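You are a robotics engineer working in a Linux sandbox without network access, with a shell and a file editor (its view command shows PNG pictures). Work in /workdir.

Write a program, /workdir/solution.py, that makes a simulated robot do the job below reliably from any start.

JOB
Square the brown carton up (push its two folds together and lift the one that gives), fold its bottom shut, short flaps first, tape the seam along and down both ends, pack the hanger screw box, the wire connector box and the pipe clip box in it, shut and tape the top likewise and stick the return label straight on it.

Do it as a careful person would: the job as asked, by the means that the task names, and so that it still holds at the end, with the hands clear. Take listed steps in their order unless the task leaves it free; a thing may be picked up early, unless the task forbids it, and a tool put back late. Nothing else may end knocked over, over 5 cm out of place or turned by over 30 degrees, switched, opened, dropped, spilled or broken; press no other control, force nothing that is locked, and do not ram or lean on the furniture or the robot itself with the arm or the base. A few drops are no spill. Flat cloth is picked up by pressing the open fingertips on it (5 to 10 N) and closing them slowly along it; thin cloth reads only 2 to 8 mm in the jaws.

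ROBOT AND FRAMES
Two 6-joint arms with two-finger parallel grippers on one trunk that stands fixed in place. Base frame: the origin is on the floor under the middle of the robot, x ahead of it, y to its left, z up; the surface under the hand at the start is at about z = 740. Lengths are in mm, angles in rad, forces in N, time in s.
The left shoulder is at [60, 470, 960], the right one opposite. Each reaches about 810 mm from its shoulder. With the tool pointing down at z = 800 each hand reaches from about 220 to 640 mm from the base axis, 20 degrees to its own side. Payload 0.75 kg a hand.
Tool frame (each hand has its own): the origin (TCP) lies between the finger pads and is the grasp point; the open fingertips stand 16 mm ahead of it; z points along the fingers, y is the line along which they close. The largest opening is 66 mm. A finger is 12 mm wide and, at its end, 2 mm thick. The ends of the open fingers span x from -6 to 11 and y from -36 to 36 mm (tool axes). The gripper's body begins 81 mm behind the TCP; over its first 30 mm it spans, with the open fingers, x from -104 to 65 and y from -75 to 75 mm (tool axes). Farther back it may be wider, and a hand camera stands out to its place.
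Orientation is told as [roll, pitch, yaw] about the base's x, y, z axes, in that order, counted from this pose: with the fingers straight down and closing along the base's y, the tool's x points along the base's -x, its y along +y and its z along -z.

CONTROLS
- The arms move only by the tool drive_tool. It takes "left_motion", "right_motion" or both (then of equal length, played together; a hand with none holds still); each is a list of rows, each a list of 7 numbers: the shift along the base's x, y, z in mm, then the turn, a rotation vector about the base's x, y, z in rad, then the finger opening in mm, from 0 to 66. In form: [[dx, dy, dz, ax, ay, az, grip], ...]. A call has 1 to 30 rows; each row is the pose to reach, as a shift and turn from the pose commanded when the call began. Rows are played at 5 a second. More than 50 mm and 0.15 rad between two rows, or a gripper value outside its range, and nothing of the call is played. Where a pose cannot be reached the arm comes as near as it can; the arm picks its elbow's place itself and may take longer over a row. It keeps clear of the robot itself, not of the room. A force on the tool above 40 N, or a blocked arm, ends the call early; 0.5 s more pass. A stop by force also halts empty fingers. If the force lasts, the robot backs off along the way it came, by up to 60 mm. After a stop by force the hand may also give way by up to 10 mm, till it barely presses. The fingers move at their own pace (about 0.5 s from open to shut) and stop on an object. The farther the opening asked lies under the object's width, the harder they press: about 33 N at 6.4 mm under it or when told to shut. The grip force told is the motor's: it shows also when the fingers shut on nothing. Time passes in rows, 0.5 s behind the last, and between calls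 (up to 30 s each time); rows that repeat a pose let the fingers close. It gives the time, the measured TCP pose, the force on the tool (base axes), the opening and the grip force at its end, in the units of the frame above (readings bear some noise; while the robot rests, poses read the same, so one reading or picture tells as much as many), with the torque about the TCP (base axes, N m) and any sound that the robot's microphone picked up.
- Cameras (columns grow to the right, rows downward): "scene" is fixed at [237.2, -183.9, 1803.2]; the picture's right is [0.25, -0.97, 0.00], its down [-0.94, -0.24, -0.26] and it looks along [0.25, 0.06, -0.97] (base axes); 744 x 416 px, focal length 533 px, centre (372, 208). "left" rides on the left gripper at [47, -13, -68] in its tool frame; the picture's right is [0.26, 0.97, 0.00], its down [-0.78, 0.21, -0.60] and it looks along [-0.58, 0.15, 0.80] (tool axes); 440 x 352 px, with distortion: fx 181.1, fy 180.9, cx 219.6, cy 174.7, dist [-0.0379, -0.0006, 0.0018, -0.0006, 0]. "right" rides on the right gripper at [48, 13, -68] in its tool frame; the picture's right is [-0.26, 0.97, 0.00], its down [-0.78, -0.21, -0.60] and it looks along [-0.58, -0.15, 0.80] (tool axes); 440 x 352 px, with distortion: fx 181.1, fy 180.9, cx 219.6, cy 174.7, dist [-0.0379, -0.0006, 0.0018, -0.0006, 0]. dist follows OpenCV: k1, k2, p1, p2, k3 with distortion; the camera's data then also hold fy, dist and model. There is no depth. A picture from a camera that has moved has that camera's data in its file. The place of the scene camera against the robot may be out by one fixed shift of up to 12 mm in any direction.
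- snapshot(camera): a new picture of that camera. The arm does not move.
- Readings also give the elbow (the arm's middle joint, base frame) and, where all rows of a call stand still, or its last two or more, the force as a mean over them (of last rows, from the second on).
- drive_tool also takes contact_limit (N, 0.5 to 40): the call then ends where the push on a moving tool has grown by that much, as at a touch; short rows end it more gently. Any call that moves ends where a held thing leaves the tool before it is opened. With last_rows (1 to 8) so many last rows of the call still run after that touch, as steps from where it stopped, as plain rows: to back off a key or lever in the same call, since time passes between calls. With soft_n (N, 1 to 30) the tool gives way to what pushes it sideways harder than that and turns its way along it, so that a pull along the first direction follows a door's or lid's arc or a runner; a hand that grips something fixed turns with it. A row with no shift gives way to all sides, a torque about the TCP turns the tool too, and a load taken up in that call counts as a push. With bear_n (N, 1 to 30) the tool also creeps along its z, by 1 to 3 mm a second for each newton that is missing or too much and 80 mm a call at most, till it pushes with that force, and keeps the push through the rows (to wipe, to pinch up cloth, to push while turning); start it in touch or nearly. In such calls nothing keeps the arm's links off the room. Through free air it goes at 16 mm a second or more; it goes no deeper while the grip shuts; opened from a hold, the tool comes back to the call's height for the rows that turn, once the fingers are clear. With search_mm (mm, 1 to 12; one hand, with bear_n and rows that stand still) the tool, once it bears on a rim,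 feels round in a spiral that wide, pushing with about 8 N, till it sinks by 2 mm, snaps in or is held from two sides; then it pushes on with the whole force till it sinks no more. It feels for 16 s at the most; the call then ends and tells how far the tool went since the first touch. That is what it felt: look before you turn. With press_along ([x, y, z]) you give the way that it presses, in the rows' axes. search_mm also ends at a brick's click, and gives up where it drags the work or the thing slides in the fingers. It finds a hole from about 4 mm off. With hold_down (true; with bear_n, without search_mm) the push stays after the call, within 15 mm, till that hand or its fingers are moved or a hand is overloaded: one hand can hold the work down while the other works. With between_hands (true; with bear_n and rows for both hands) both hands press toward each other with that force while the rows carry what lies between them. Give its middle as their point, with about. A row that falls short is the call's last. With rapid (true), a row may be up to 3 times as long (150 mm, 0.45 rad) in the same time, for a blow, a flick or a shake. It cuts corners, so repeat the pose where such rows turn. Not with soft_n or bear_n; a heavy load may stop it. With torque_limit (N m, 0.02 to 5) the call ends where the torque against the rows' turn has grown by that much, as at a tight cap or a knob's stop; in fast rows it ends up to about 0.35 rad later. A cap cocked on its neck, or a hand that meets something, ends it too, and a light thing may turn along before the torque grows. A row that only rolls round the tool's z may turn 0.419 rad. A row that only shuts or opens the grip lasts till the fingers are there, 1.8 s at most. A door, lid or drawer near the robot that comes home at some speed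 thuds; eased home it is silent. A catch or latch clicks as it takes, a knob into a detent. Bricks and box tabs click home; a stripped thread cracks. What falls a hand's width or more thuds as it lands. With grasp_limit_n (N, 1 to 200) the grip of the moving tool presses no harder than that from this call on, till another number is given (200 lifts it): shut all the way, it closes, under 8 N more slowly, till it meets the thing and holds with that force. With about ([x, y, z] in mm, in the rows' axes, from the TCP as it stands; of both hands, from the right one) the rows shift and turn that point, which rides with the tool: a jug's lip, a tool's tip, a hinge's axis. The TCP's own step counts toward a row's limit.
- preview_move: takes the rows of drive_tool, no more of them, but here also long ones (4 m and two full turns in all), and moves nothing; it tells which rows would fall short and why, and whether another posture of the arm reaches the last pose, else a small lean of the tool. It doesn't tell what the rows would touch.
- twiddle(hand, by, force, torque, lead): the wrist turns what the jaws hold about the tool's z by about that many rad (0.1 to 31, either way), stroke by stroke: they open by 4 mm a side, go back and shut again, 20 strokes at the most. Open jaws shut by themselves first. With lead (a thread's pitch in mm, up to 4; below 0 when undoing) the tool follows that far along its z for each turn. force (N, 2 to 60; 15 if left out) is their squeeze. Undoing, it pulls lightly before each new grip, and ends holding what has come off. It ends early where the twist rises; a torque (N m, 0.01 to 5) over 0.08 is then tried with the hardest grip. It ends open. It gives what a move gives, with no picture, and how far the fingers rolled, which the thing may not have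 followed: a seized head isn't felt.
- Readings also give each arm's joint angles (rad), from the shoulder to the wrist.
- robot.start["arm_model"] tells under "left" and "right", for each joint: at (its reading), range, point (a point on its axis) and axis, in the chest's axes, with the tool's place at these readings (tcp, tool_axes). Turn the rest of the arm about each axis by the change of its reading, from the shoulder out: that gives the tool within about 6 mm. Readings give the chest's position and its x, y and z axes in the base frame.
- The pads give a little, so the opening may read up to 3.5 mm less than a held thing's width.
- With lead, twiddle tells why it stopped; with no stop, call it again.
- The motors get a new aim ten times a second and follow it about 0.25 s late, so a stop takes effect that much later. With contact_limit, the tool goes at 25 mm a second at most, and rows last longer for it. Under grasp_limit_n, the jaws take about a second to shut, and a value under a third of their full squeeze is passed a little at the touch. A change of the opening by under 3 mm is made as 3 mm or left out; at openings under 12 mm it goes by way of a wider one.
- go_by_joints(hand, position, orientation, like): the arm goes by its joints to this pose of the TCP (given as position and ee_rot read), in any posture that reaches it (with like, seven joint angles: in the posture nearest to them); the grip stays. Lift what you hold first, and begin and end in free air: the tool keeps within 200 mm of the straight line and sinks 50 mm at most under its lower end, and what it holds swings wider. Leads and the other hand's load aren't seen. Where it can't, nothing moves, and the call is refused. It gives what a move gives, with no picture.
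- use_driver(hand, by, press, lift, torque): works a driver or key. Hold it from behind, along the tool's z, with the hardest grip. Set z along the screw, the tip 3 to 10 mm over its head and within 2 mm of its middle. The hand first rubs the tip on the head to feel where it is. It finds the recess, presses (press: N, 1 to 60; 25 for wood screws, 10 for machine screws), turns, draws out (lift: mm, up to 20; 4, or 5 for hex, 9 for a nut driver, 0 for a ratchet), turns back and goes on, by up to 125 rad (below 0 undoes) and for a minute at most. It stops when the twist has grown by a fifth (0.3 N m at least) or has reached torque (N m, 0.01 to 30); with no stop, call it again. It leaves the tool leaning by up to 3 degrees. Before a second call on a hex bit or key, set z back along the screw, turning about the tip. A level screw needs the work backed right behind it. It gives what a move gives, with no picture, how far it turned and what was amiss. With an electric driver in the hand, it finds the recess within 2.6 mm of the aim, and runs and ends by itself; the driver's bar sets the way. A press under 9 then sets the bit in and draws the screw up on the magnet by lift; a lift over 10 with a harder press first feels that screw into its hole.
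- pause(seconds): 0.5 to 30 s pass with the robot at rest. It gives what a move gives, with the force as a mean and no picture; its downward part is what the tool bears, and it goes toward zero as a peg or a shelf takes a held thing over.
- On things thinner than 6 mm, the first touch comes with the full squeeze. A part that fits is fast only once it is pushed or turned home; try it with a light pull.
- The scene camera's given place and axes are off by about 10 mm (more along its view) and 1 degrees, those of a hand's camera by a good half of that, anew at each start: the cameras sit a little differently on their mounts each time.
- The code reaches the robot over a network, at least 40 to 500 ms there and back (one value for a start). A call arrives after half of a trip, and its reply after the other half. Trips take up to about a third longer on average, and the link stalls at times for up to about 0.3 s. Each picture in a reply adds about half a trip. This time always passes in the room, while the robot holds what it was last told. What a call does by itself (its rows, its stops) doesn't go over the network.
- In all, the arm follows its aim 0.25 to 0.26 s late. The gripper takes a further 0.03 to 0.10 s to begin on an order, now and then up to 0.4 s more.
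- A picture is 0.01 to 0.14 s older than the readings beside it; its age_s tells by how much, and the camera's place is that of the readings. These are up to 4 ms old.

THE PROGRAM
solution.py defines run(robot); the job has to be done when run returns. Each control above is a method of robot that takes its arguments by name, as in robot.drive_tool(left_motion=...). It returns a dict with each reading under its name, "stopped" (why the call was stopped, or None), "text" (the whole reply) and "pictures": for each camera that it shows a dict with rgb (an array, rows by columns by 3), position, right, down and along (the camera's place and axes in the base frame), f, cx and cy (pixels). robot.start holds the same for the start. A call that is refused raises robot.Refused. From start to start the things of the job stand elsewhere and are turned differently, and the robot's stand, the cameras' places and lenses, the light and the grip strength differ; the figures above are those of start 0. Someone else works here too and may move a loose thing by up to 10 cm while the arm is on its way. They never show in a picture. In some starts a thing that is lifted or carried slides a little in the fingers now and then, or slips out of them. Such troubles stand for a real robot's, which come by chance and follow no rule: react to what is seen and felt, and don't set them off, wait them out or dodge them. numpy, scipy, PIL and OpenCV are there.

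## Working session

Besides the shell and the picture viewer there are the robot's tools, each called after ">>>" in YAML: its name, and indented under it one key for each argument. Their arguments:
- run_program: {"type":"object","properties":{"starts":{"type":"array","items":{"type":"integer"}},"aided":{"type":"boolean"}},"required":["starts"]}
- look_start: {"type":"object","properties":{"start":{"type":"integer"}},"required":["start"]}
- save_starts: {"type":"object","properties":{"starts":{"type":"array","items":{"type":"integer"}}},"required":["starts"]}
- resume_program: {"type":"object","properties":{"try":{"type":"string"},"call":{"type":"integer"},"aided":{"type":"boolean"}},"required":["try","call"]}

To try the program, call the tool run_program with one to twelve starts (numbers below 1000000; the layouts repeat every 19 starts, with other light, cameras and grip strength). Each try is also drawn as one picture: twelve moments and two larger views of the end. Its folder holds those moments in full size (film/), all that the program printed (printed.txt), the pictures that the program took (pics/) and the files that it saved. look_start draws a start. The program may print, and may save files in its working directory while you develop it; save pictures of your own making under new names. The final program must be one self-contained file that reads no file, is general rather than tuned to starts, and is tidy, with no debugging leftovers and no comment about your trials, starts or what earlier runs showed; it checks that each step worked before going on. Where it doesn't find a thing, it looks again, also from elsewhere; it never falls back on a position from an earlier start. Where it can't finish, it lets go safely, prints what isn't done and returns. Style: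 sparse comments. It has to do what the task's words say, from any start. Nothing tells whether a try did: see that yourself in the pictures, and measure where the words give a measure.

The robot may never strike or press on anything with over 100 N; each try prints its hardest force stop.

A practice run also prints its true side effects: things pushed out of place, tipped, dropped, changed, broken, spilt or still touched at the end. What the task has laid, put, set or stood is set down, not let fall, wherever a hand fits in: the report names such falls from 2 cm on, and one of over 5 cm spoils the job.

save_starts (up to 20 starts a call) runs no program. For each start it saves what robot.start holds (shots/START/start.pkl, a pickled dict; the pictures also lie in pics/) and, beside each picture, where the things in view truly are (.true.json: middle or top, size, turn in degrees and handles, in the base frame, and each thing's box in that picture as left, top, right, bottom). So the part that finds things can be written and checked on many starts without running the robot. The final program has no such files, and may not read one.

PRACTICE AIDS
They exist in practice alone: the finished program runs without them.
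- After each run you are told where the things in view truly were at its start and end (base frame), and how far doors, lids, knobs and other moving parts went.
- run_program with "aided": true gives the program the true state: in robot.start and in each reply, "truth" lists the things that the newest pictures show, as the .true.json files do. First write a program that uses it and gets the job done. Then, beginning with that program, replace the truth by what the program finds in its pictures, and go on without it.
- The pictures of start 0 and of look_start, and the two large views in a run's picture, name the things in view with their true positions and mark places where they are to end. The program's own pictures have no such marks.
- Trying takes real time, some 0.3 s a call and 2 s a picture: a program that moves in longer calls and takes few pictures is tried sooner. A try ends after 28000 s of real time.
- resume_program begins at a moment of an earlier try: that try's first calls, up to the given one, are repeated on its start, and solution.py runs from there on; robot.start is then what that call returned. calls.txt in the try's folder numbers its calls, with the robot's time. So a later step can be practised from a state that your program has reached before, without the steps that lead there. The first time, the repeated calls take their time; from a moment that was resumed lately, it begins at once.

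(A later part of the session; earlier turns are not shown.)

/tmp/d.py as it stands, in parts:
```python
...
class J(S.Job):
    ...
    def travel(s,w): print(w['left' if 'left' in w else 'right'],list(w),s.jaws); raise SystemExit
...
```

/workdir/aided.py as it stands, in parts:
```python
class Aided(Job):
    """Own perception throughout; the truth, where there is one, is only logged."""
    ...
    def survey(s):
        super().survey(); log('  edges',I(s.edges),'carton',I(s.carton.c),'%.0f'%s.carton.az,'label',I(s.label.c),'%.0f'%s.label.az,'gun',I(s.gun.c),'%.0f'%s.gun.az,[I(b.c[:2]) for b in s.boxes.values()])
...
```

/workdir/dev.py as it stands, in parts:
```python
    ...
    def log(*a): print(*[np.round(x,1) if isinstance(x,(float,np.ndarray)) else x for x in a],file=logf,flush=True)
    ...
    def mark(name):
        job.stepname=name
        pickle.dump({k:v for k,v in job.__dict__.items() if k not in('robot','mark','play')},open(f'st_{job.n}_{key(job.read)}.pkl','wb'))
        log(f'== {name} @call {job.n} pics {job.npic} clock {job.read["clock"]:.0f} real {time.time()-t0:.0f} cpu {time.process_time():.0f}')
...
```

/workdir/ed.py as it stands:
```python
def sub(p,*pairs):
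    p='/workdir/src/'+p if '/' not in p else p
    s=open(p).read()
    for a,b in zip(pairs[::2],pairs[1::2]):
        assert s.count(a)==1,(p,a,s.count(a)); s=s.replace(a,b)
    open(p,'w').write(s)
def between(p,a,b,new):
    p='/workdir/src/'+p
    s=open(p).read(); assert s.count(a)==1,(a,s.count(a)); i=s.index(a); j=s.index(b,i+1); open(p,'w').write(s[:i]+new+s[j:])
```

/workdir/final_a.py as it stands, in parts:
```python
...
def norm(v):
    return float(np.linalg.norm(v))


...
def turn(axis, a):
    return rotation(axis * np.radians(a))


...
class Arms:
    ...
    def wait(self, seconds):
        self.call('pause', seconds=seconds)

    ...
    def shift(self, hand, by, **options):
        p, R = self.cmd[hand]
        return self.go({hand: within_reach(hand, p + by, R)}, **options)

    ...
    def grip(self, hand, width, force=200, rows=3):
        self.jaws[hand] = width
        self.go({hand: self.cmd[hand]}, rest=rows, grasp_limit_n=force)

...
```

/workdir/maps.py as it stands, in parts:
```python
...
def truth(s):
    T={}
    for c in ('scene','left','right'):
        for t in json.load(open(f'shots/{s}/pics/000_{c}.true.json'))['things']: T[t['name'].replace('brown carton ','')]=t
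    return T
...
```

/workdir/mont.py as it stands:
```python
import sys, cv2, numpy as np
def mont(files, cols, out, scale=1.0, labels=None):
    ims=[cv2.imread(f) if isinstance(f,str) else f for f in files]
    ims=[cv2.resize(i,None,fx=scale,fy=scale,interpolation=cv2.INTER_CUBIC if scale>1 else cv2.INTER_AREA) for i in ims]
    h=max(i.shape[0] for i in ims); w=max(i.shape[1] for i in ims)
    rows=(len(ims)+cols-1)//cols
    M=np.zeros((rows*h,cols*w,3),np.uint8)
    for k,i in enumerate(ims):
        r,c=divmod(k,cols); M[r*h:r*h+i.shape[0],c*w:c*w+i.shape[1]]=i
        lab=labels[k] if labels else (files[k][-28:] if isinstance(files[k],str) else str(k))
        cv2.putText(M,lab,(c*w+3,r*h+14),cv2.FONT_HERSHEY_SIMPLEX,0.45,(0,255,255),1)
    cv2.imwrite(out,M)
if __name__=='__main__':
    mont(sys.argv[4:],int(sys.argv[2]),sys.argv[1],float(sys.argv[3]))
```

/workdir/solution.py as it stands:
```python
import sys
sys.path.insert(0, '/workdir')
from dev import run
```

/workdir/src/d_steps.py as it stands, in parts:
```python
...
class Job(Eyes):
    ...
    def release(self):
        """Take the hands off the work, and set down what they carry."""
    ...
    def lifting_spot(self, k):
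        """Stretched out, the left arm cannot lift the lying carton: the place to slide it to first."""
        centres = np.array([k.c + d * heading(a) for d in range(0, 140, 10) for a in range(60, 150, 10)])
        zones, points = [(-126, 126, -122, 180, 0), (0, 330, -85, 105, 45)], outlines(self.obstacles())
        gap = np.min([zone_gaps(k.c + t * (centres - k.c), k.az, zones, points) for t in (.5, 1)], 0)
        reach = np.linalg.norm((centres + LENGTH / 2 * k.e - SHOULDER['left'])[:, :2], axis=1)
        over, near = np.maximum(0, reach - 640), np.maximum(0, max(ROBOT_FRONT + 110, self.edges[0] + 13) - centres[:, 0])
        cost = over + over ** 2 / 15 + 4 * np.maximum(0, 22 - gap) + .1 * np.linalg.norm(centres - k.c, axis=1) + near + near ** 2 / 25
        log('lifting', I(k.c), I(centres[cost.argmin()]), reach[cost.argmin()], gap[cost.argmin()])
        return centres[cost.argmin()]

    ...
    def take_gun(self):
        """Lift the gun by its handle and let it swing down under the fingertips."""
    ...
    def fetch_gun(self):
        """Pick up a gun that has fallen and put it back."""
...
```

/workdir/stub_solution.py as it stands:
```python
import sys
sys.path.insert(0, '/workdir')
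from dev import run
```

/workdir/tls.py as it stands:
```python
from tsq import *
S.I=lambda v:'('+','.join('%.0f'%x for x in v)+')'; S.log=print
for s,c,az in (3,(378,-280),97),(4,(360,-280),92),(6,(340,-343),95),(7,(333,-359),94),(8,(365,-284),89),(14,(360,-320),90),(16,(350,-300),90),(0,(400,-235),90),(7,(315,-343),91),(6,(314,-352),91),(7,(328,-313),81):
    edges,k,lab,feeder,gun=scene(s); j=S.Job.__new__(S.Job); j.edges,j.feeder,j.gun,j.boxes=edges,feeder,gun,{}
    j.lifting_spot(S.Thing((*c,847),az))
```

```bash
cd /workdir; cat > /tmp/e1.py <<'E'
from ed import *
sub('src/d_steps.py',"""        cost = over + over ** 2 / 15 + 4 * np.maximum(0, 22 - gap) + .1 * np.linalg.norm(centres - k.c, axis=1) + near + near ** 2 / 25
""","""        cost = (over + over ** 2 / 15 + near + near ** 2 / 25 + 4 * np.maximum(0, 22 - gap) + 8 * np.maximum(0, -gap)
                + .1 * np.linalg.norm(centres - k.c, axis=1))
""")
E
PYTHONPATH=.:$PYTHONPATH python3 /tmp/e1.py; python3 tls.py | tail -9; cat > cfg.py <<'E'
exec(open('/workdir/aided.py').read())
def main(s):
    s.watch=0
    s.survey(); rnd=np.random.default_rng(int(abs(s.gun.c[1])*10))
    for i in range(3):
        s.mark(f'drop {i}')
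        s.take_gun()
        yaw=rnd.uniform(-50,50); lean=rnd.uniform(-20,45)
        s.travel({'right':(vec(rnd.uniform(440,540),rnd.uniform(-700,-600),TABLE+rnd.uniform(300,380)),aim(yaw,lean)@turn(X,rnd.uniform(-20,20)))})
        s.grip('right',66); s.wait(1.5); s.load={}
        s.shift('right',80*Z)
        for j in range(3):
            try:
                s.release(); s.fetch_gun(); log('FETCHED'); break
            except Exception as e: log('Trouble',e,'' if isinstance(e,Failed) else __import__('traceback').format_exc()[-600:])
        else: return
orig=Aided.see_fallen_gun
def sfg(s):
    try: o,A=orig(s)
    finally: log('   truth',s.truth['red tape gun'])
    log('   found',o,o+A@vec(93,17,0)); return o,A
Aided.see_fallen_gun=sfg
E
cp stub_solution.py solution.py; sed -n 546,560p src/d_steps.py; sed -n 636,664p src/d_steps.py
```

```text
lifting (340,-343,847) (290,-256,847) 645.3450866236032 0.7421110069845156
lifting (333,-359,847) (292,-246,847) 637.0542721160825 -0.04939535576809817
lifting (365,-284,847) (330,-223,847) 634.6801133358589 10.782059587080923
lifting (360,-320,847) (283,-228,847) 619.5476944102347 2.035723070425604
lifting (350,-300,847) (310,-231,847) 632.2446978871537 25.717967697244887
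lifting (400,-235,847) (308,-158,847) 565.2153510313581 22.76890778465952
lifting (315,-343,847) (298,-245,847) 639.495389287998 0.31912355889656396
lifting (314,-352,847) (276,-249,847) 635.8472609416434 6.138041185183027
lifting (328,-313,847) (283,-259,847) 656.9620084477096 -0.42181931904417524
        if packed:
            self.sync('right')
            self.press('right', 18, hold_down=True)
        self.wait(1)
        done = HANDS[:1] if packed else HANDS
        self.go({h: [at(h, 130), at(h, 95), at(h, 70)] for h in done}, step=14)
        self.withdraw(**{h: 70 * Z + SIDE[h] * 50 * k.e for h in done})
        self.flaps.update(left=95, right=95)
        self.see_standing(*done)
        if packed and self.tip('right')[2] > k.c[2] + 70:
            self.flaps['right'] = 55
        if min(self.flaps[h] for h in HANDS) < 82:
            raise Failed('a short flap stands up')

    def pinch_flap(self, flap):
                self.pinch_flap(last)
            self.swing_flap(first, -15 if packed else 68)
            self.sync('right')
            self.grip('right', 26 if packed else 66)
            self.shift('right', 65 * Z, step=20)
            self.glance()
            self.hold_flap(first)
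            self.sync('left')
            self.shift('left', 130 * Z + 20 * k.e)
        else:
            self.hold_flap(first)
        self.swing_flap(last)
        self.straddle(-1 if packed else 1)
        if min(self.flaps.values()) < 76 and self.attempt < 3:
            raise Failed('a long flap stands up')
        self.flaps.update(front=90, back=90)

    def seal(self):
        """Shut the upper flaps and tape them, or do what is missing of that."""
        if self.gun_lost and self.fetchings < 3:
            self.fetchings += 1
            self.fetch_gun()
        if self.carton.c[2] == ON_BOTTOM and self.flaps['front'] < 40:
            self.flaps['right'] = min(self.flaps['right'], 55)
        self.line_up(*(() if self.flaps_taped else FLAPS[2:] if min(self.flaps[h] for h in HANDS) > 82 else HANDS))
        bare = HANDS
        if min(self.flaps.values()) < 76 and not self.flaps_taped:
            self.shut()
        else:
```

>>> run_program:
  starts: [0,1,2,3,5,9]
  aided: true

```text
start 0: the program ran to its end; ended at 105 s after 47 calls; force stops 0; side effects: rt gun is still touched; picture: runs/143_start0/film.png
truly, at the start (base frame, mm): hanger screw box middle [381.0, 138.0, 760.0], turned -74.0 degrees; brown carton inside top [468.0, -283.0, 828.0], turned -90.0 degrees; wire connector box middle [427.0, -35.0, 760.0], turned -73.0 degrees; pipe clip box middle [330.0, -58.0, 758.0], turned -64.0 degrees; return label middle [630.0, -71.0, 815.0], turned -107.0 degrees; brown carton front bottom flap middle [419.0, -283.0, 742.0], turned to 0.0 degrees (shut 90.0, open 0.0); brown carton left bottom flap middle [423.0, -248.0, 749.0], turned to 0.0 degrees (shut 90.0, open 0.0); brown carton left wall middle [513.0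, -248.0, 749.0], turned to 2.0 degrees (shut 90.0, open 0.0); brown carton back bottom flap middle [419.0, -453.0, 752.0], turned to 0.0 degrees (shut 90.0, open 0.0); brown carton back wall middle [513.0, -453.0, 752.0], turned to 178.0 degrees (shut 90.0, open 0.0); brown carton left top flap middle [603.0, -248.0, 749.0], turned to 0.0 degrees (shut 90.0, open 0.0); brown carton front top flap middle [607.0, -283.0, 742.0], turned to 0.0 degrees (shut 90.0, open 0.0); brown carton back top flap middle [606.0, -453.0, 752.0], turned to 0.0 degrees (shut 90.0, open 0.0); label feeder middle [655.0, -78.0, 777.0], turned -107.0 degrees
truly, at the end (base frame, mm): hanger screw box middle [381.0, 138.0, 760.0], turned -74.0 degrees; brown carton inside top [468.0, -283.0, 828.0], turned -90.0 degrees; wire connector box middle [427.0, -35.0, 760.0], turned -73.0 degrees; pipe clip box middle [330.0, -58.0, 758.0], turned -64.0 degrees; return label middle [630.0, -71.0, 815.0], turned -107.0 degrees; red tape gun middle [406.0, -632.0, 989.0], turned 161.0 degrees; brown carton back bottom flap middle [419.0, -453.0, 752.0], turned to 0.0 degrees (shut 90.0, open 0.0); brown carton back wall middle [513.0, -453.0, 752.0], turned to 178.0 degrees (shut 90.0, open 0.0); brown carton back top flap middle [606.0, -453.0, 752.0], turned to 0.0 degrees (shut 90.0, open 0.0)
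truly, parts that move: brown carton front bottom flap turns from 90 (shut) to 0 (open) degrees: 0 at the start, 0 to 0 on the way, 0 at the end; brown carton left bottom flap turns from 90 (shut) to 0 (open) degrees: 0 at the start, 0 to 0 on the way, 0 at the end; brown carton left wall turns from 90 (shut) to 0 (open) degrees: 2 at the start, 2 to 2 on the way, 2 at the end; brown carton back bottom flap turns from 90 (shut) to 0 (open) degrees: 0 at the start, 0 to 0 on the way, 0 at the end; brown carton back wall turns from 90 (shut) to 0 (open) degrees: 178 at the start, 178 to 178 on the way, 178 at the end; brown carton left top flap turns from 90 (shut) to 0 (open) degrees: 0 at the start, 0 to 0 on the way, 0 at the end; brown carton front top flap turns from 90 (shut) to 0 (open) degrees: 0 at the start, 0 to 0 on the way, 0 at the end; brown carton back top flap turns from 90 (shut) to 0 (open) degrees: 0 at the start, 0 to 0 on the way, 0 at the end

start 1: the program ran to its end; ended at 91 s after 49 calls; force stops 0; side effects: rt gun is still touched; picture: runs/143_start1/film.png
truly, at the start (base frame, mm): hanger screw box middle [340.0, 88.0, 760.0], turned 122.0 degrees; brown carton inside top [413.0, -145.0, 828.0], turned -105.0 degrees; wire connector box middle [513.0, 234.0, 760.0], turned -6.0 degrees; pipe clip box middle [499.0, 110.0, 758.0], turned -128.0 degrees; return label middle [615.0, 89.0, 815.0], turned -76.0 degrees; brown carton front bottom flap middle [365.0, -132.0, 742.0], turned to 0.0 degrees (shut 90.0, open 0.0); brown carton left bottom flap middle [378.0, -99.0, 749.0], turned to 0.0 degrees (shut 90.0, open 0.0); brown carton back bottom flap middle [322.0, -296.0, 752.0], turned to 0.0 degrees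 (shut 90.0, open 0.0); brown carton left wall middle [465.0, -122.0, 749.0], turned to 2.0 degrees (shut 90.0, open 0.0); brown carton back wall middle [413.0, -320.0, 752.0], turned to 178.0 degrees (shut 90.0, open 0.0); label feeder middle [640.0, 95.0, 777.0], turned -76.0 degrees; brown carton left top flap middle [552.0, -145.0, 749.0], turned to 0.0 degrees (shut 90.0, open 0.0); brown carton front top flap middle [547.0, -180.0, 742.0], turned to 0.0 degrees (shut 90.0, open 0.0); brown carton back top flap middle [504.0, -344.0, 752.0], turned to 0.0 degrees (shut 90.0, open 0.0)
truly, at the end (base frame, mm): brown carton middle [456.0, -156.0, 742.0], turned -105.0 degrees; hanger screw box middle [340.0, 88.0, 760.0], turned 122.0 degrees; brown carton inside top [413.0, -145.0, 828.0], turned -105.0 degrees; wire connector box middle [513.0, 234.0, 760.0], turned -6.0 degrees; pipe clip box middle [499.0, 110.0, 758.0], turned -128.0 degrees; return label middle [615.0, 89.0, 815.0], turned -76.0 degrees; red tape gun middle [394.0, -636.0, 1012.0], turned -162.0 degrees; brown carton back top flap middle [504.0, -344.0, 752.0], turned to 0.0 degrees (shut 90.0, open 0.0); brown carton right wall middle [404.0, -355.0, 745.0], turned to 2.0 degrees (shut 90.0, open 0.0)
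truly, parts that move: brown carton front bottom flap turns from 90 (shut) to 0 (open) degrees: 0 at the start, 0 to 0 on the way, 0 at the end; brown carton left bottom flap turns from 90 (shut) to 0 (open) degrees: 0 at the start, 0 to 0 on the way, 0 at the end; brown carton back bottom flap turns from 90 (shut) to 0 (open) degrees: 0 at the start, 0 to 0 on the way, 0 at the end; brown carton left wall turns from 90 (shut) to 0 (open) degrees: 2 at the start, 2 to 2 on the way, 2 at the end; brown carton back wall turns from 90 (shut) to 0 (open) degrees: 178 at the start, 178 to 178 on the way, 178 at the end; brown carton left top flap turns from 90 (shut) to 0 (open) degrees: 0 at the start, 0 to 0 on the way, 0 at the end; brown carton front top flap turns from 90 (shut) to 0 (open) degrees: 0 at the start, 0 to 0 on the way, 0 at the end; brown carton back top flap turns from 90 (shut) to 0 (open) degrees: 0 at the start, 0 to 0 on the way, 0 at the end

start 2: the program ran to its end; ended at 122 s after 59 calls; force stops 0; side effects: none; picture: runs/143_start2/film.png
truly, at the start (base frame, mm): hanger screw box middle [294.0, -19.0, 760.0], turned 108.0 degrees; brown carton inside top [402.0, -208.0, 828.0], turned -95.0 degrees; wire connector box middle [452.0, 189.0, 760.0], turned 29.0 degrees; pipe clip box middle [400.0, 37.0, 758.0], turned -53.0 degrees; return label middle [582.0, 50.0, 815.0], turned -126.0 degrees; brown carton left bottom flap middle [360.0, -169.0, 749.0], turned to 0.0 degrees (shut 90.0, open 0.0); brown carton front bottom flap middle [353.0, -204.0, 742.0], turned to 0.0 degrees (shut 90.0, open 0.0); brown carton left wall middle [450.0, -177.0, 749.0], turned to 2.0 degrees (shut 90.0, open 0.0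); brown carton back bottom flap middle [339.0, -373.0, 752.0], turned to 0.0 degrees (shut 90.0, open 0.0); brown carton back wall middle [432.0, -381.0, 752.0], turned to 178.0 degrees (shut 90.0, open 0.0); brown carton left top flap middle [539.0, -184.0, 749.0], turned to 0.0 degrees (shut 90.0, open 0.0); brown carton front top flap middle [540.0, -220.0, 742.0], turned to 0.0 degrees (shut 90.0, open 0.0); brown carton back top flap middle [526.0, -389.0, 752.0], turned to 0.0 degrees (shut 90.0, open 0.0); label feeder middle [603.0, 35.0, 777.0], turned -126.0 degrees
truly, at the end (base frame, mm): hanger screw box middle [294.0, -19.0, 760.0], turned 108.0 degrees; brown carton inside top [402.0, -208.0, 828.0], turned -95.0 degrees; wire connector box middle [452.0, 189.0, 760.0], turned 29.0 degrees; pipe clip box middle [400.0, 37.0, 758.0], turned -53.0 degrees; return label middle [582.0, 50.0, 815.0], turned -126.0 degrees; red tape gun middle [507.0, -632.0, 769.0], turned 23.0 degrees; brown carton right top flap middle [519.0, -424.0, 745.0], turned to -0.0 degrees (shut 90.0, open 0.0); brown carton right wall middle [429.0, -416.0, 745.0], turned to 2.0 degrees (shut 90.0, open 0.0); brown carton back top flap middle [526.0, -389.0, 752.0], turned to 0.0 degrees (shut 90.0, open 0.0); brown carton back wall middle [432.0, -381.0, 752.0], turned to 178.0 degrees (shut 90.0, open 0.0); brown carton right bottom flap middle [340.0, -409.0, 745.0], turned to -0.0 degrees (shut 90.0, open 0.0); brown carton back bottom flap middle [339.0, -373.0, 752.0], turned to 0.0 degrees (shut 90.0, open 0.0)
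truly, parts that move: brown carton left bottom flap turns from 90 (shut) to 0 (open) degrees: 0 at the start, 0 to 0 on the way, 0 at the end; brown carton front bottom flap turns from 90 (shut) to 0 (open) degrees: 0 at the start, 0 to 0 on the way, 0 at the end; brown carton left wall turns from 90 (shut) to 0 (open) degrees: 2 at the start, 2 to 2 on the way, 2 at the end; brown carton back bottom flap turns from 90 (shut) to 0 (open) degrees: 0 at the start, 0 to 0 on the way, 0 at the end; brown carton back wall turns from 90 (shut) to 0 (open) degrees: 178 at the start, 178 to 178 on the way, 178 at the end; brown carton left top flap turns from 90 (shut) to 0 (open) degrees: 0 at the start, 0 to 0 on the way, 0 at the end; brown carton front top flap turns from 90 (shut) to 0 (open) degrees: 0 at the start, 0 to 0 on the way, 0 at the end; brown carton back top flap turns from 90 (shut) to 0 (open) degrees: 0 at the start, 0 to 0 on the way, 0 at the end

start 3: the program ran to its end; ended at 196 s after 94 calls; force stops 0; side effects: rt gun is still touched; picture: runs/143_start3/film.png
truly, at the start (base frame, mm): hanger screw box middle [370.0, 111.0, 760.0], turned -33.0 degrees; brown carton inside top [516.0, -328.0, 828.0], turned -84.0 degrees; wire connector box middle [438.0, -18.0, 760.0], turned 97.0 degrees; pipe clip box middle [412.0, -131.0, 758.0], turned -9.0 degrees; return label middle [615.0, -61.0, 815.0], turned -94.0 degrees; brown carton left bottom flap middle [467.0, -297.0, 749.0], turned to 0.0 degrees (shut 90.0, open 0.0); brown carton front bottom flap middle [467.0, -333.0, 742.0], turned to 0.0 degrees (shut 90.0, open 0.0); brown carton back bottom flap middle [484.0, -502.0, 752.0], turned to 0.0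 degrees (shut 90.0, open 0.0); brown carton left wall middle [557.0, -288.0, 749.0], turned to 2.0 degrees (shut 90.0, open 0.0); label feeder middle [641.0, -63.0, 777.0], turned -94.0 degrees; brown carton back wall middle [578.0, -492.0, 752.0], turned to 178.0 degrees (shut 90.0, open 0.0); brown carton left top flap middle [646.0, -279.0, 749.0], turned to 0.0 degrees (shut 90.0, open 0.0); brown carton front top flap middle [654.0, -314.0, 742.0], turned to 0.0 degrees (shut 90.0, open 0.0); brown carton back top flap middle [671.0, -483.0, 752.0], turned to 0.0 degrees (shut 90.0, open 0.0)
truly, at the end (base frame, mm): brown carton middle [560.0, -321.0, 742.0], turned -83.0 degrees; hanger screw box middle [370.0, 111.0, 760.0], turned -33.0 degrees; brown carton inside top [515.0, -326.0, 828.0], turned -83.0 degrees; wire connector box middle [438.0, -18.0, 760.0], turned 97.0 degrees; pipe clip box middle [412.0, -131.0, 758.0], turned -9.0 degrees; return label middle [615.0, -61.0, 815.0], turned -94.0 degrees; red tape gun middle [384.0, -660.0, 1006.0], turned -177.0 degrees; brown carton back bottom flap middle [488.0, -501.0, 751.0], turned to 0.4 degrees (shut 90.0, open 0.0); brown carton back wall middle [581.0, -489.0, 752.0], turned to 178.0 degrees (shut 90.0, open 0.0); brown carton back top flap middle [674.0, -477.0, 752.0], turned to -0.2 degrees (shut 90.0, open 0.0)
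truly, parts that move: brown carton left bottom flap turns from 90 (shut) to 0 (open) degrees: 0 at the start, 0 to 0.2 on the way, 0.2 at the end; brown carton front bottom flap turns from 90 (shut) to 0 (open) degrees: 0 at the start, 0 to 0.1 on the way, 0.1 at the end; brown carton back bottom flap turns from 90 (shut) to 0 (open) degrees: 0 at the start, 0 to 0.4 on the way, 0.4 at the end; brown carton left wall turns from 90 (shut) to 0 (open) degrees: 2 at the start, 2 to 2 on the way, 2 at the end; brown carton back wall turns from 90 (shut) to 0 (open) degrees: 178 at the start, 178 to 178 on the way, 178 at the end; brown carton left top flap turns from 90 (shut) to 0 (open) degrees: 0 at the start, 0 to 0.3 on the way, 0.3 at the end; brown carton front top flap turns from 90 (shut) to 0 (open) degrees: 0 at the start, 0 to 0.1 on the way, 0.1 at the end; brown carton back top flap turns from 90 (shut) to 0 (open) degrees: 0 at the start, -0.2 to 0 on the way, -0.2 at the end

start 5: the program ran to its end; ended at 107 s after 80 calls; force stops 0; side effects: none; picture: runs/143_start5/film.png
truly, at the start (base frame, mm): hanger screw box middle [398.0, 162.0, 760.0], turned 84.0 degrees; brown carton inside top [475.0, -165.0, 828.0], turned -90.0 degrees; wire connector box middle [503.0, 227.0, 760.0], turned -74.0 degrees; pipe clip box middle [512.0, 92.0, 758.0], turned 139.0 degrees; return label middle [620.0, 80.0, 815.0], turned -90.0 degrees; brown carton left bottom flap middle [430.0, -130.0, 749.0], turned to 0.0 degrees (shut 90.0, open 0.0); brown carton front bottom flap middle [426.0, -165.0, 742.0], turned to 0.0 degrees (shut 90.0, open 0.0); brown carton left wall middle [520.0, -130.0, 749.0], turned to 2.0 degrees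 (shut 90.0, open 0.0); brown carton back bottom flap middle [426.0, -335.0, 752.0], turned to 0.0 degrees (shut 90.0, open 0.0); brown carton back wall middle [520.0, -335.0, 752.0], turned to 178.0 degrees (shut 90.0, open 0.0); brown carton left top flap middle [610.0, -130.0, 749.0], turned to 0.0 degrees (shut 90.0, open 0.0); brown carton front top flap middle [614.0, -165.0, 742.0], turned to 0.0 degrees (shut 90.0, open 0.0); label feeder middle [646.0, 80.0, 777.0], turned -90.0 degrees; brown carton back top flap middle [614.0, -335.0, 752.0], turned to 0.0 degrees (shut 90.0, open 0.0)
truly, at the end (base frame, mm): brown carton middle [520.0, -165.0, 742.0], turned -90.0 degrees; hanger screw box middle [398.0, 162.0, 760.0], turned 84.0 degrees; brown carton inside top [475.0, -165.0, 828.0], turned -90.0 degrees; wire connector box middle [503.0, 227.0, 760.0], turned -74.0 degrees; pipe clip box middle [512.0, 92.0, 758.0], turned 139.0 degrees; return label middle [620.0, 80.0, 815.0], turned -90.0 degrees; brown carton back bottom flap middle [426.0, -335.0, 752.0], turned to 0.0 degrees (shut 90.0, open 0.0); brown carton back wall middle [520.0, -335.0, 752.0], turned to 178.0 degrees (shut 90.0, open 0.0); brown carton back top flap middle [614.0, -335.0, 752.0], turned to 0.0 degrees (shut 90.0, open 0.0); brown carton front bottom flap middle [426.0, -165.0, 742.0], turned to 0.0 degrees (shut 90.0, open 0.0)
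truly, parts that move: brown carton left bottom flap turns from 90 (shut) to 0 (open) degrees: 0 at the start, 0 to 0 on the way, 0 at the end; brown carton front bottom flap turns from 90 (shut) to 0 (open) degrees: 0 at the start, 0 to 0 on the way, 0 at the end; brown carton left wall turns from 90 (shut) to 0 (open) degrees: 2 at the start, 2 to 2 on the way, 2 at the end; brown carton back bottom flap turns from 90 (shut) to 0 (open) degrees: 0 at the start, 0 to 0 on the way, 0 at the end; brown carton back wall turns from 90 (shut) to 0 (open) degrees: 178 at the start, 178 to 178 on the way, 178 at the end; brown carton left top flap turns from 90 (shut) to 0 (open) degrees: 0 at the start, 0 to 0 on the way, 0 at the end; brown carton front top flap turns from 90 (shut) to 0 (open) degrees: 0 at the start, 0 to 0 on the way, 0 at the end; brown carton back top flap turns from 90 (shut) to 0 (open) degrees: 0 at the start, 0 to 0 on the way, 0 at the end

start 9: the program ran to its end; ended at 180 s after 108 calls; force stops 0; side effects: none; picture: runs/143_start9/film.png
truly, at the start (base frame, mm): hanger screw box middle [366.0, 9.0, 760.0], turned 63.0 degrees; brown carton inside top [416.0, -232.0, 828.0], turned -86.0 degrees; wire connector box middle [389.0, 156.0, 760.0], turned 180.0 degrees; pipe clip box middle [484.0, -45.0, 758.0], turned -179.0 degrees; return label middle [559.0, 75.0, 815.0], turned -88.0 degrees; brown carton back bottom flap middle [379.0, -405.0, 752.0], turned to 0.0 degrees (shut 90.0, open 0.0); brown carton front bottom flap middle [366.0, -235.0, 742.0], turned to 0.0 degrees (shut 90.0, open 0.0); brown carton back wall middle [473.0, -398.0, 752.0], turned to 178.0 degrees (shut 90.0, open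 0.0); brown carton left bottom flap middle [368.0, -200.0, 749.0], turned to 0.0 degrees (shut 90.0, open 0.0); brown carton left wall middle [457.0, -193.0, 749.0], turned to 2.0 degrees (shut 90.0, open 0.0); brown carton back top flap middle [566.0, -391.0, 752.0], turned to 0.0 degrees (shut 90.0, open 0.0); brown carton front top flap middle [554.0, -221.0, 742.0], turned to 0.0 degrees (shut 90.0, open 0.0); brown carton left top flap middle [547.0, -187.0, 749.0], turned to 0.0 degrees (shut 90.0, open 0.0); label feeder middle [585.0, 76.0, 777.0], turned -88.0 degrees
truly, at the end (base frame, mm): brown carton middle [460.0, -227.0, 742.0], turned -86.0 degrees; hanger screw box middle [366.0, 9.0, 760.0], turned 63.0 degrees; brown carton inside top [415.0, -230.0, 828.0], turned -86.0 degrees; wire connector box middle [389.0, 156.0, 760.0], turned 180.0 degrees; pipe clip box middle [484.0, -45.0, 758.0], turned -179.0 degrees; return label middle [559.0, 75.0, 815.0], turned -88.0 degrees; brown carton back bottom flap middle [379.0, -404.0, 752.0], turned to 0.1 degrees (shut 90.0, open 0.0); brown carton back wall middle [473.0, -396.0, 752.0], turned to 178.0 degrees (shut 90.0, open 0.0); red tape gun middle [381.0, -690.0, 789.0], turned -166.0 degrees; brown carton back top flap middle [566.0, -389.0, 751.0], turned to 0.2 degrees (shut 90.0, open 0.0); brown carton front bottom flap middle [366.0, -234.0, 742.0], turned to 0.1 degrees (shut 90.0, open 0.0); brown carton left bottom flap middle [367.0, -199.0, 749.0], turned to 0.1 degrees (shut 90.0, open 0.0); brown carton left wall middle [457.0, -192.0, 749.0], turned to 2.0 degrees (shut 90.0, open 0.0)
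truly, parts that move: brown carton back bottom flap turns from 90 (shut) to 0 (open) degrees: 0 at the start, 0 to 0.1 on the way, 0.1 at the end; brown carton front bottom flap turns from 90 (shut) to 0 (open) degrees: 0 at the start, 0 to 0.1 on the way, 0.1 at the end; brown carton back wall turns from 90 (shut) to 0 (open) degrees: 178 at the start, 178 to 178 on the way, 178 at the end; brown carton left bottom flap turns from 90 (shut) to 0 (open) degrees: 0 at the start, 0 to 0.1 on the way, 0.1 at the end; brown carton left wall turns from 90 (shut) to 0 (open) degrees: 2 at the start, 2 to 2 on the way, 2 at the end; brown carton back top flap turns from 90 (shut) to 0 (open) degrees: 0 at the start, 0 to 0.2 on the way, 0.2 at the end; brown carton front top flap turns from 90 (shut) to 0 (open) degrees: 0 at the start, 0 to 0.1 on the way, 0.1 at the end; brown carton left top flap turns from 90 (shut) to 0 (open) degrees: 0 at the start, 0 to 0.2 on the way, 0.2 at the end
```

```bash
cd /workdir; for s in 0 1 2 3 5 9; do echo "--- $s"; grep -v '^#' runs/143_start$s/log.txt | sed -n '/== drop 0/,$p' | cut -c1-260 | head -30; done
```

```text
--- 0
== drop 0 @call 35 pics 20 clock 80 real 84 cpu 16
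   share 0.75 [ 446.6 -729.5    9.9]
   held share 0.82 [30.1 17.8 -0.  -4.8]
Traceback (most recent call last):
  File "/workdir/dev.py", line 57, in run
    try: S.main(job)
         ~~~~~~^^^^^
  File "cfg", line 9, in main
  File "/workdir/src/a_base.py", line 250, in travel
    raise Failed('an arm was stopped on its way')
sol.Failed: an arm was stopped on its way

== end @call 47 pics 23 clock 105 real 112 cpu 17
--- 1
== drop 0 @call 37 pics 21 clock 69 real 84 cpu 18
   share 0.63 [ 459.5 -577.5    1.6]
   held share 0.62 [28.8 11.7 -2.5 -2.7]
Traceback (most recent call last):
  File "/workdir/dev.py", line 57, in run
    try: S.main(job)
         ~~~~~~^^^^^
  File "cfg", line 9, in main
  File "/workdir/src/a_base.py", line 250, in travel
    raise Failed('an arm was stopped on its way')
sol.Failed: an arm was stopped on its way

== end @call 49 pics 24 clock 91 real 108 cpu 19
--- 2
== drop 0 @call 53 pics 26 clock 112 real 126 cpu 28
   share 0.75 [ 428.2 -671.6   20.4]
Traceback (most recent call last):
  File "/workdir/dev.py", line 57, in run
    try: S.main(job)
         ~~~~~~^^^^^
  File "cfg", line 7, in main
  File "/workdir/src/d_steps.py", line 776, in take_gun
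    self.check_load()
    ~~~~~~~~~~~~~~~^^
  File "/workdir/src/d_steps.py", line 52, in check_load
    raise Failed(f'the {thing} slipped from the fingers')
sol.Failed: the tape gun slipped from the fingers

== end @call 59 pics 27 clock 122 real 136 cpu 29
--- 3
== drop 0 @call 32 pics 19 clock 68 real 80 cpu 17
   share 0.77 [ 452.3 -831.5   20.7]
   held share 0.70 [35.  14.5 -1.2 -6.7]
   fallen [(7107, array([ 445., -402.,  216.]), 0), (7133, array([ 445., -401.,  216.]), 0), (7183, array([ 445., -401.,  216.]), 0), (1832, array([ 336., -483.,  187.]), 1), (1152, array([ 375., -456.,  220.]), 1), (1155, array([ 373., -458.,  221.]), 1), (-7
   fallen [(8934, array([ 447., -402.,  216.]), 0), (9016, array([ 446., -402.,  216.]), 0), (8994, array([ 447., -402.,  216.]), 0), (2084, array([ 333., -483.,  188.]), 1), (1252, array([ 372., -461.,  222.]), 1), (1268, array([ 371., -462.,  223.]), 1), (-1
   truth {'name': 'red tape gun', 'centre': [384.0, -464.0, 769.0], 'size': [307.0, 125.0, 58.0], 'yaw': -145.0, 'tilt': 0, 'foot_top_z': [739.0, 800.0], 'handles': [[452.0, -397.0, 770.0]]}
   found [ 446.4 -401.8  769. ] [ 381.5 -470.5  769. ]
   fetch (-90, 0) -20.0
== back @call 68 pics 27 clock 142 real 155 cpu 24
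   held share 0.76 [32.2  5.3 -0.9 -5.8]
   share 0.76 [ 459.  -828.8   21.7]
   gun off by [5.9 4.1 0. ] 1.0
FETCHED
== drop 1 @call 82 pics 30 clock 172 real 186 cpu 25
   share 0.77 [ 458.5 -828.2   21.9]
   held share 0.72 [31.8  8.5 -0.5 -4.2]
Traceback (most recent call last):
  File "/workdir/dev.py", line 57, in run
    try: S.main(job)
         ~~~~~~^^^^^
  File "cfg", line 9, in main
  File "/workdir/src/a_base.py", line 250, in travel
    raise Failed('an arm was stopped on its way')
sol.Failed: an arm was stopped on its way

== end @call 94 pics 33 clock 196 real 207 cpu 25
--- 5
== drop 0 @call 29 pics 18 clock 47 real 64 cpu 13
   share 0.69 [ 454.8 -630.6   10.9]
   held share 0.77 [28.5 11.1 -1.3 -3.2]
   fallen [(-458, array([ 806., -455.,  223.]), 2)]
   truth {'name': 'red tape gun', 'centre': [479.0, -605.0, 981.0], 'size': [307.0, 125.0, 58.0], 'yaw': 115.0, 'tilt': 90, 'foot_top_z': [825.0, 1137.0], 'handles': [[484.0, -625.0, 1074.0]]}
Trouble the tape gun is not to be seen 
   fallen [(-425, array([ 805., -455.,  224.]), 2)]
   truth {'name': 'red tape gun', 'centre': [479.0, -605.0, 981.0], 'size': [307.0, 125.0, 58.0], 'yaw': 115.0, 'tilt': 90, 'foot_top_z': [825.0, 1137.0], 'handles': [[484.0, -625.0, 1074.0]]}
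Trouble the tape gun is not to be seen 
   fallen [(-541, array([ 813., -459.,  218.]), 2)]
   truth {'name': 'red tape gun', 'centre': [479.0, -605.0, 981.0], 'size': [307.0, 125.0, 58.0], 'yaw': 115.0, 'tilt': 90, 'foot_top_z': [825.0, 1137.0], 'handles': [[484.0, -625.0, 1074.0]]}
Trouble the tape gun is not to be seen 
== end @call 80 pics 33 clock 107 real 123 cpu 16
--- 9
== drop 0 @call 29 pics 18 clock 52 real 61 cpu 13
   share 0.74 [ 492.8 -664.7   15. ]
   held share 0.79 [23.2 10.  -0.5 -2.4]
   fallen [(-2440, array([ 458., -458.,  270.]), 0), (-2414, array([ 458., -456.,  269.]), 0), (-2421, array([ 458., -459.,  270.]), 0), (1090, array([ 459., -460.,  269.]), 1), (857, array([ 460., -450.,   86.]), 1), (1088, array([ 459., -459.,  269.]), 1), (
   fallen [(-2755, array([ 458., -459.,  270.]), 0), (-2750, array([ 458., -460.,  270.]), 0), (-2744, array([ 458., -459.,  270.]), 0), (1619, array([ 459., -461.,  269.]), 1), (1623, array([ 459., -460.,  268.]), 1), (1623, array([ 460., -459.,  268.]), 1), 
   truth {'name': 'red tape gun', 'centre': [427.0, -549.0, 792.0], 'size': [307.0, 125.0, 58.0], 'yaw': -101.0, 'tilt': 90, 'foot_top_z': [688.0, 897.0], 'handles': [[444.0, -456.0, 781.0]]}
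   found [ 458.6 -460.4  766. ] [ 438.5 -552.8  766. ]
   fetch (90, 0) -20.0
== back @call 65 pics 26 clock 117 real 130 cpu 18
   held share 0.82 [ 26.4  21.6   4.3 -31.4]
   share 0.00 [ -30. -314.   42.]
   share 0.00 [ -30. -314.   42.]
   share 0.00 [ -30. -314.   42.]
   share 0.00 [ -30. -314.   42.]
Trouble the tape gun is not to be seen 
   fallen [(-4433, array([ 477., -668.,   13.]), 0), (-4409, array([ 477., -667.,   13.]), 0), (-4425, array([ 479., -666.,   13.]), 0), (492, array([ 473., -675.,  214.]), 1), (476, array([ 475., -675.,  214.]), 1), (505, array([ 474., -672.,  206.]), 1), (-1
   truth {'name': 'red tape gun', 'centre': [381.0, -690.0, 789.0], 'size': [307.0, 125.0, 58.0], 'yaw': -166.0, 'tilt': 90, 'foot_top_z': [676.0, 903.0], 'handles': [[472.0, -668.0, 772.0]]}
Trouble the tape gun is not to be seen 
   fallen [(-4426, array([ 479., -667.,   14.]), 0), (-4434, array([ 476., -667.,   13.]), 0), (-4423, array([ 478., -668.,   15.]), 0), (447, array([ 475., -674.,  215.]), 1), (452, array([ 472., -673.,  205.]), 1), (486, array([ 473., -673.,  205.]), 1), (-9
   truth {'name': 'red tape gun', 'centre': [381.0, -690.0, 789.0], 'size': [307.0, 125.0, 58.0], 'yaw': -166.0, 'tilt': 90, 'foot_top_z': [676.0, 903.0], 'handles': [[472.0, -668.0, 772.0]]}
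Trouble the tape gun is not to be seen 
== end @call 108 pics 40 clock 179 real 192 cpu 25
```

```bash
cd /workdir; P=runs/143_start5/p; ls $P | grep png | tail -14 | tr '\n' ' '; python3 mont.py v/a.png 3 0.9 $(ls $P/*.png | tail -4) runs/143_start5/film/$(ls runs/143_start5/film | tail -1) $(ls runs/143_start9/p/*.png | tail -2); for s in 0 1; do grep '^#' runs/143_start$s/log.txt | tail -1 | cut -c1-300; done; grep '^#' runs/143_start2/log.txt | tail -4 | cut -c1-200
```

```text
0039_right.png 0040_scene.png 0050_scene.png 0052_right.png 0054_right.png 0056_right.png 0062_scene.png 0064_right.png 0066_right.png 0068_right.png 0074_scene.png 0076_right.png 0078_right.png 0080_right.png #47 R(464,-669,1083) lag(-7,11,1) F(-17,10,-13) g22 {'right hand out of reach, approached as far as the arm can': 'row 6 (row 6: joint 5 at its end (1 is at the shoulder); short by 12.0 mm and 0.122 rad
#49 R(472,-627,1093) lag(-10,-4,2) F(-8,3,-8) g22 {'right hand out of reach, approached as far as the arm can': 'row 9 (row 9: joint 5 at its end (1 is at the shoulder); short by 8.0 mm and 0.122 rad)
#56 R(421,-673,822) lag(0,-3,-5) F(1,-1,3) g56
#57 R(420,-673,781) lag(2,-3,-4) F(0,-0,4) g56
#58 R(421,-673,781) lag(1,-2,-3) F(-1,0,4) g22
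#59 R(450,-659,903) lag(6,12,200) F(-4,2,-1) g0 !!stopped in row 8 (right hand): the held thing left the tool; the comma
```

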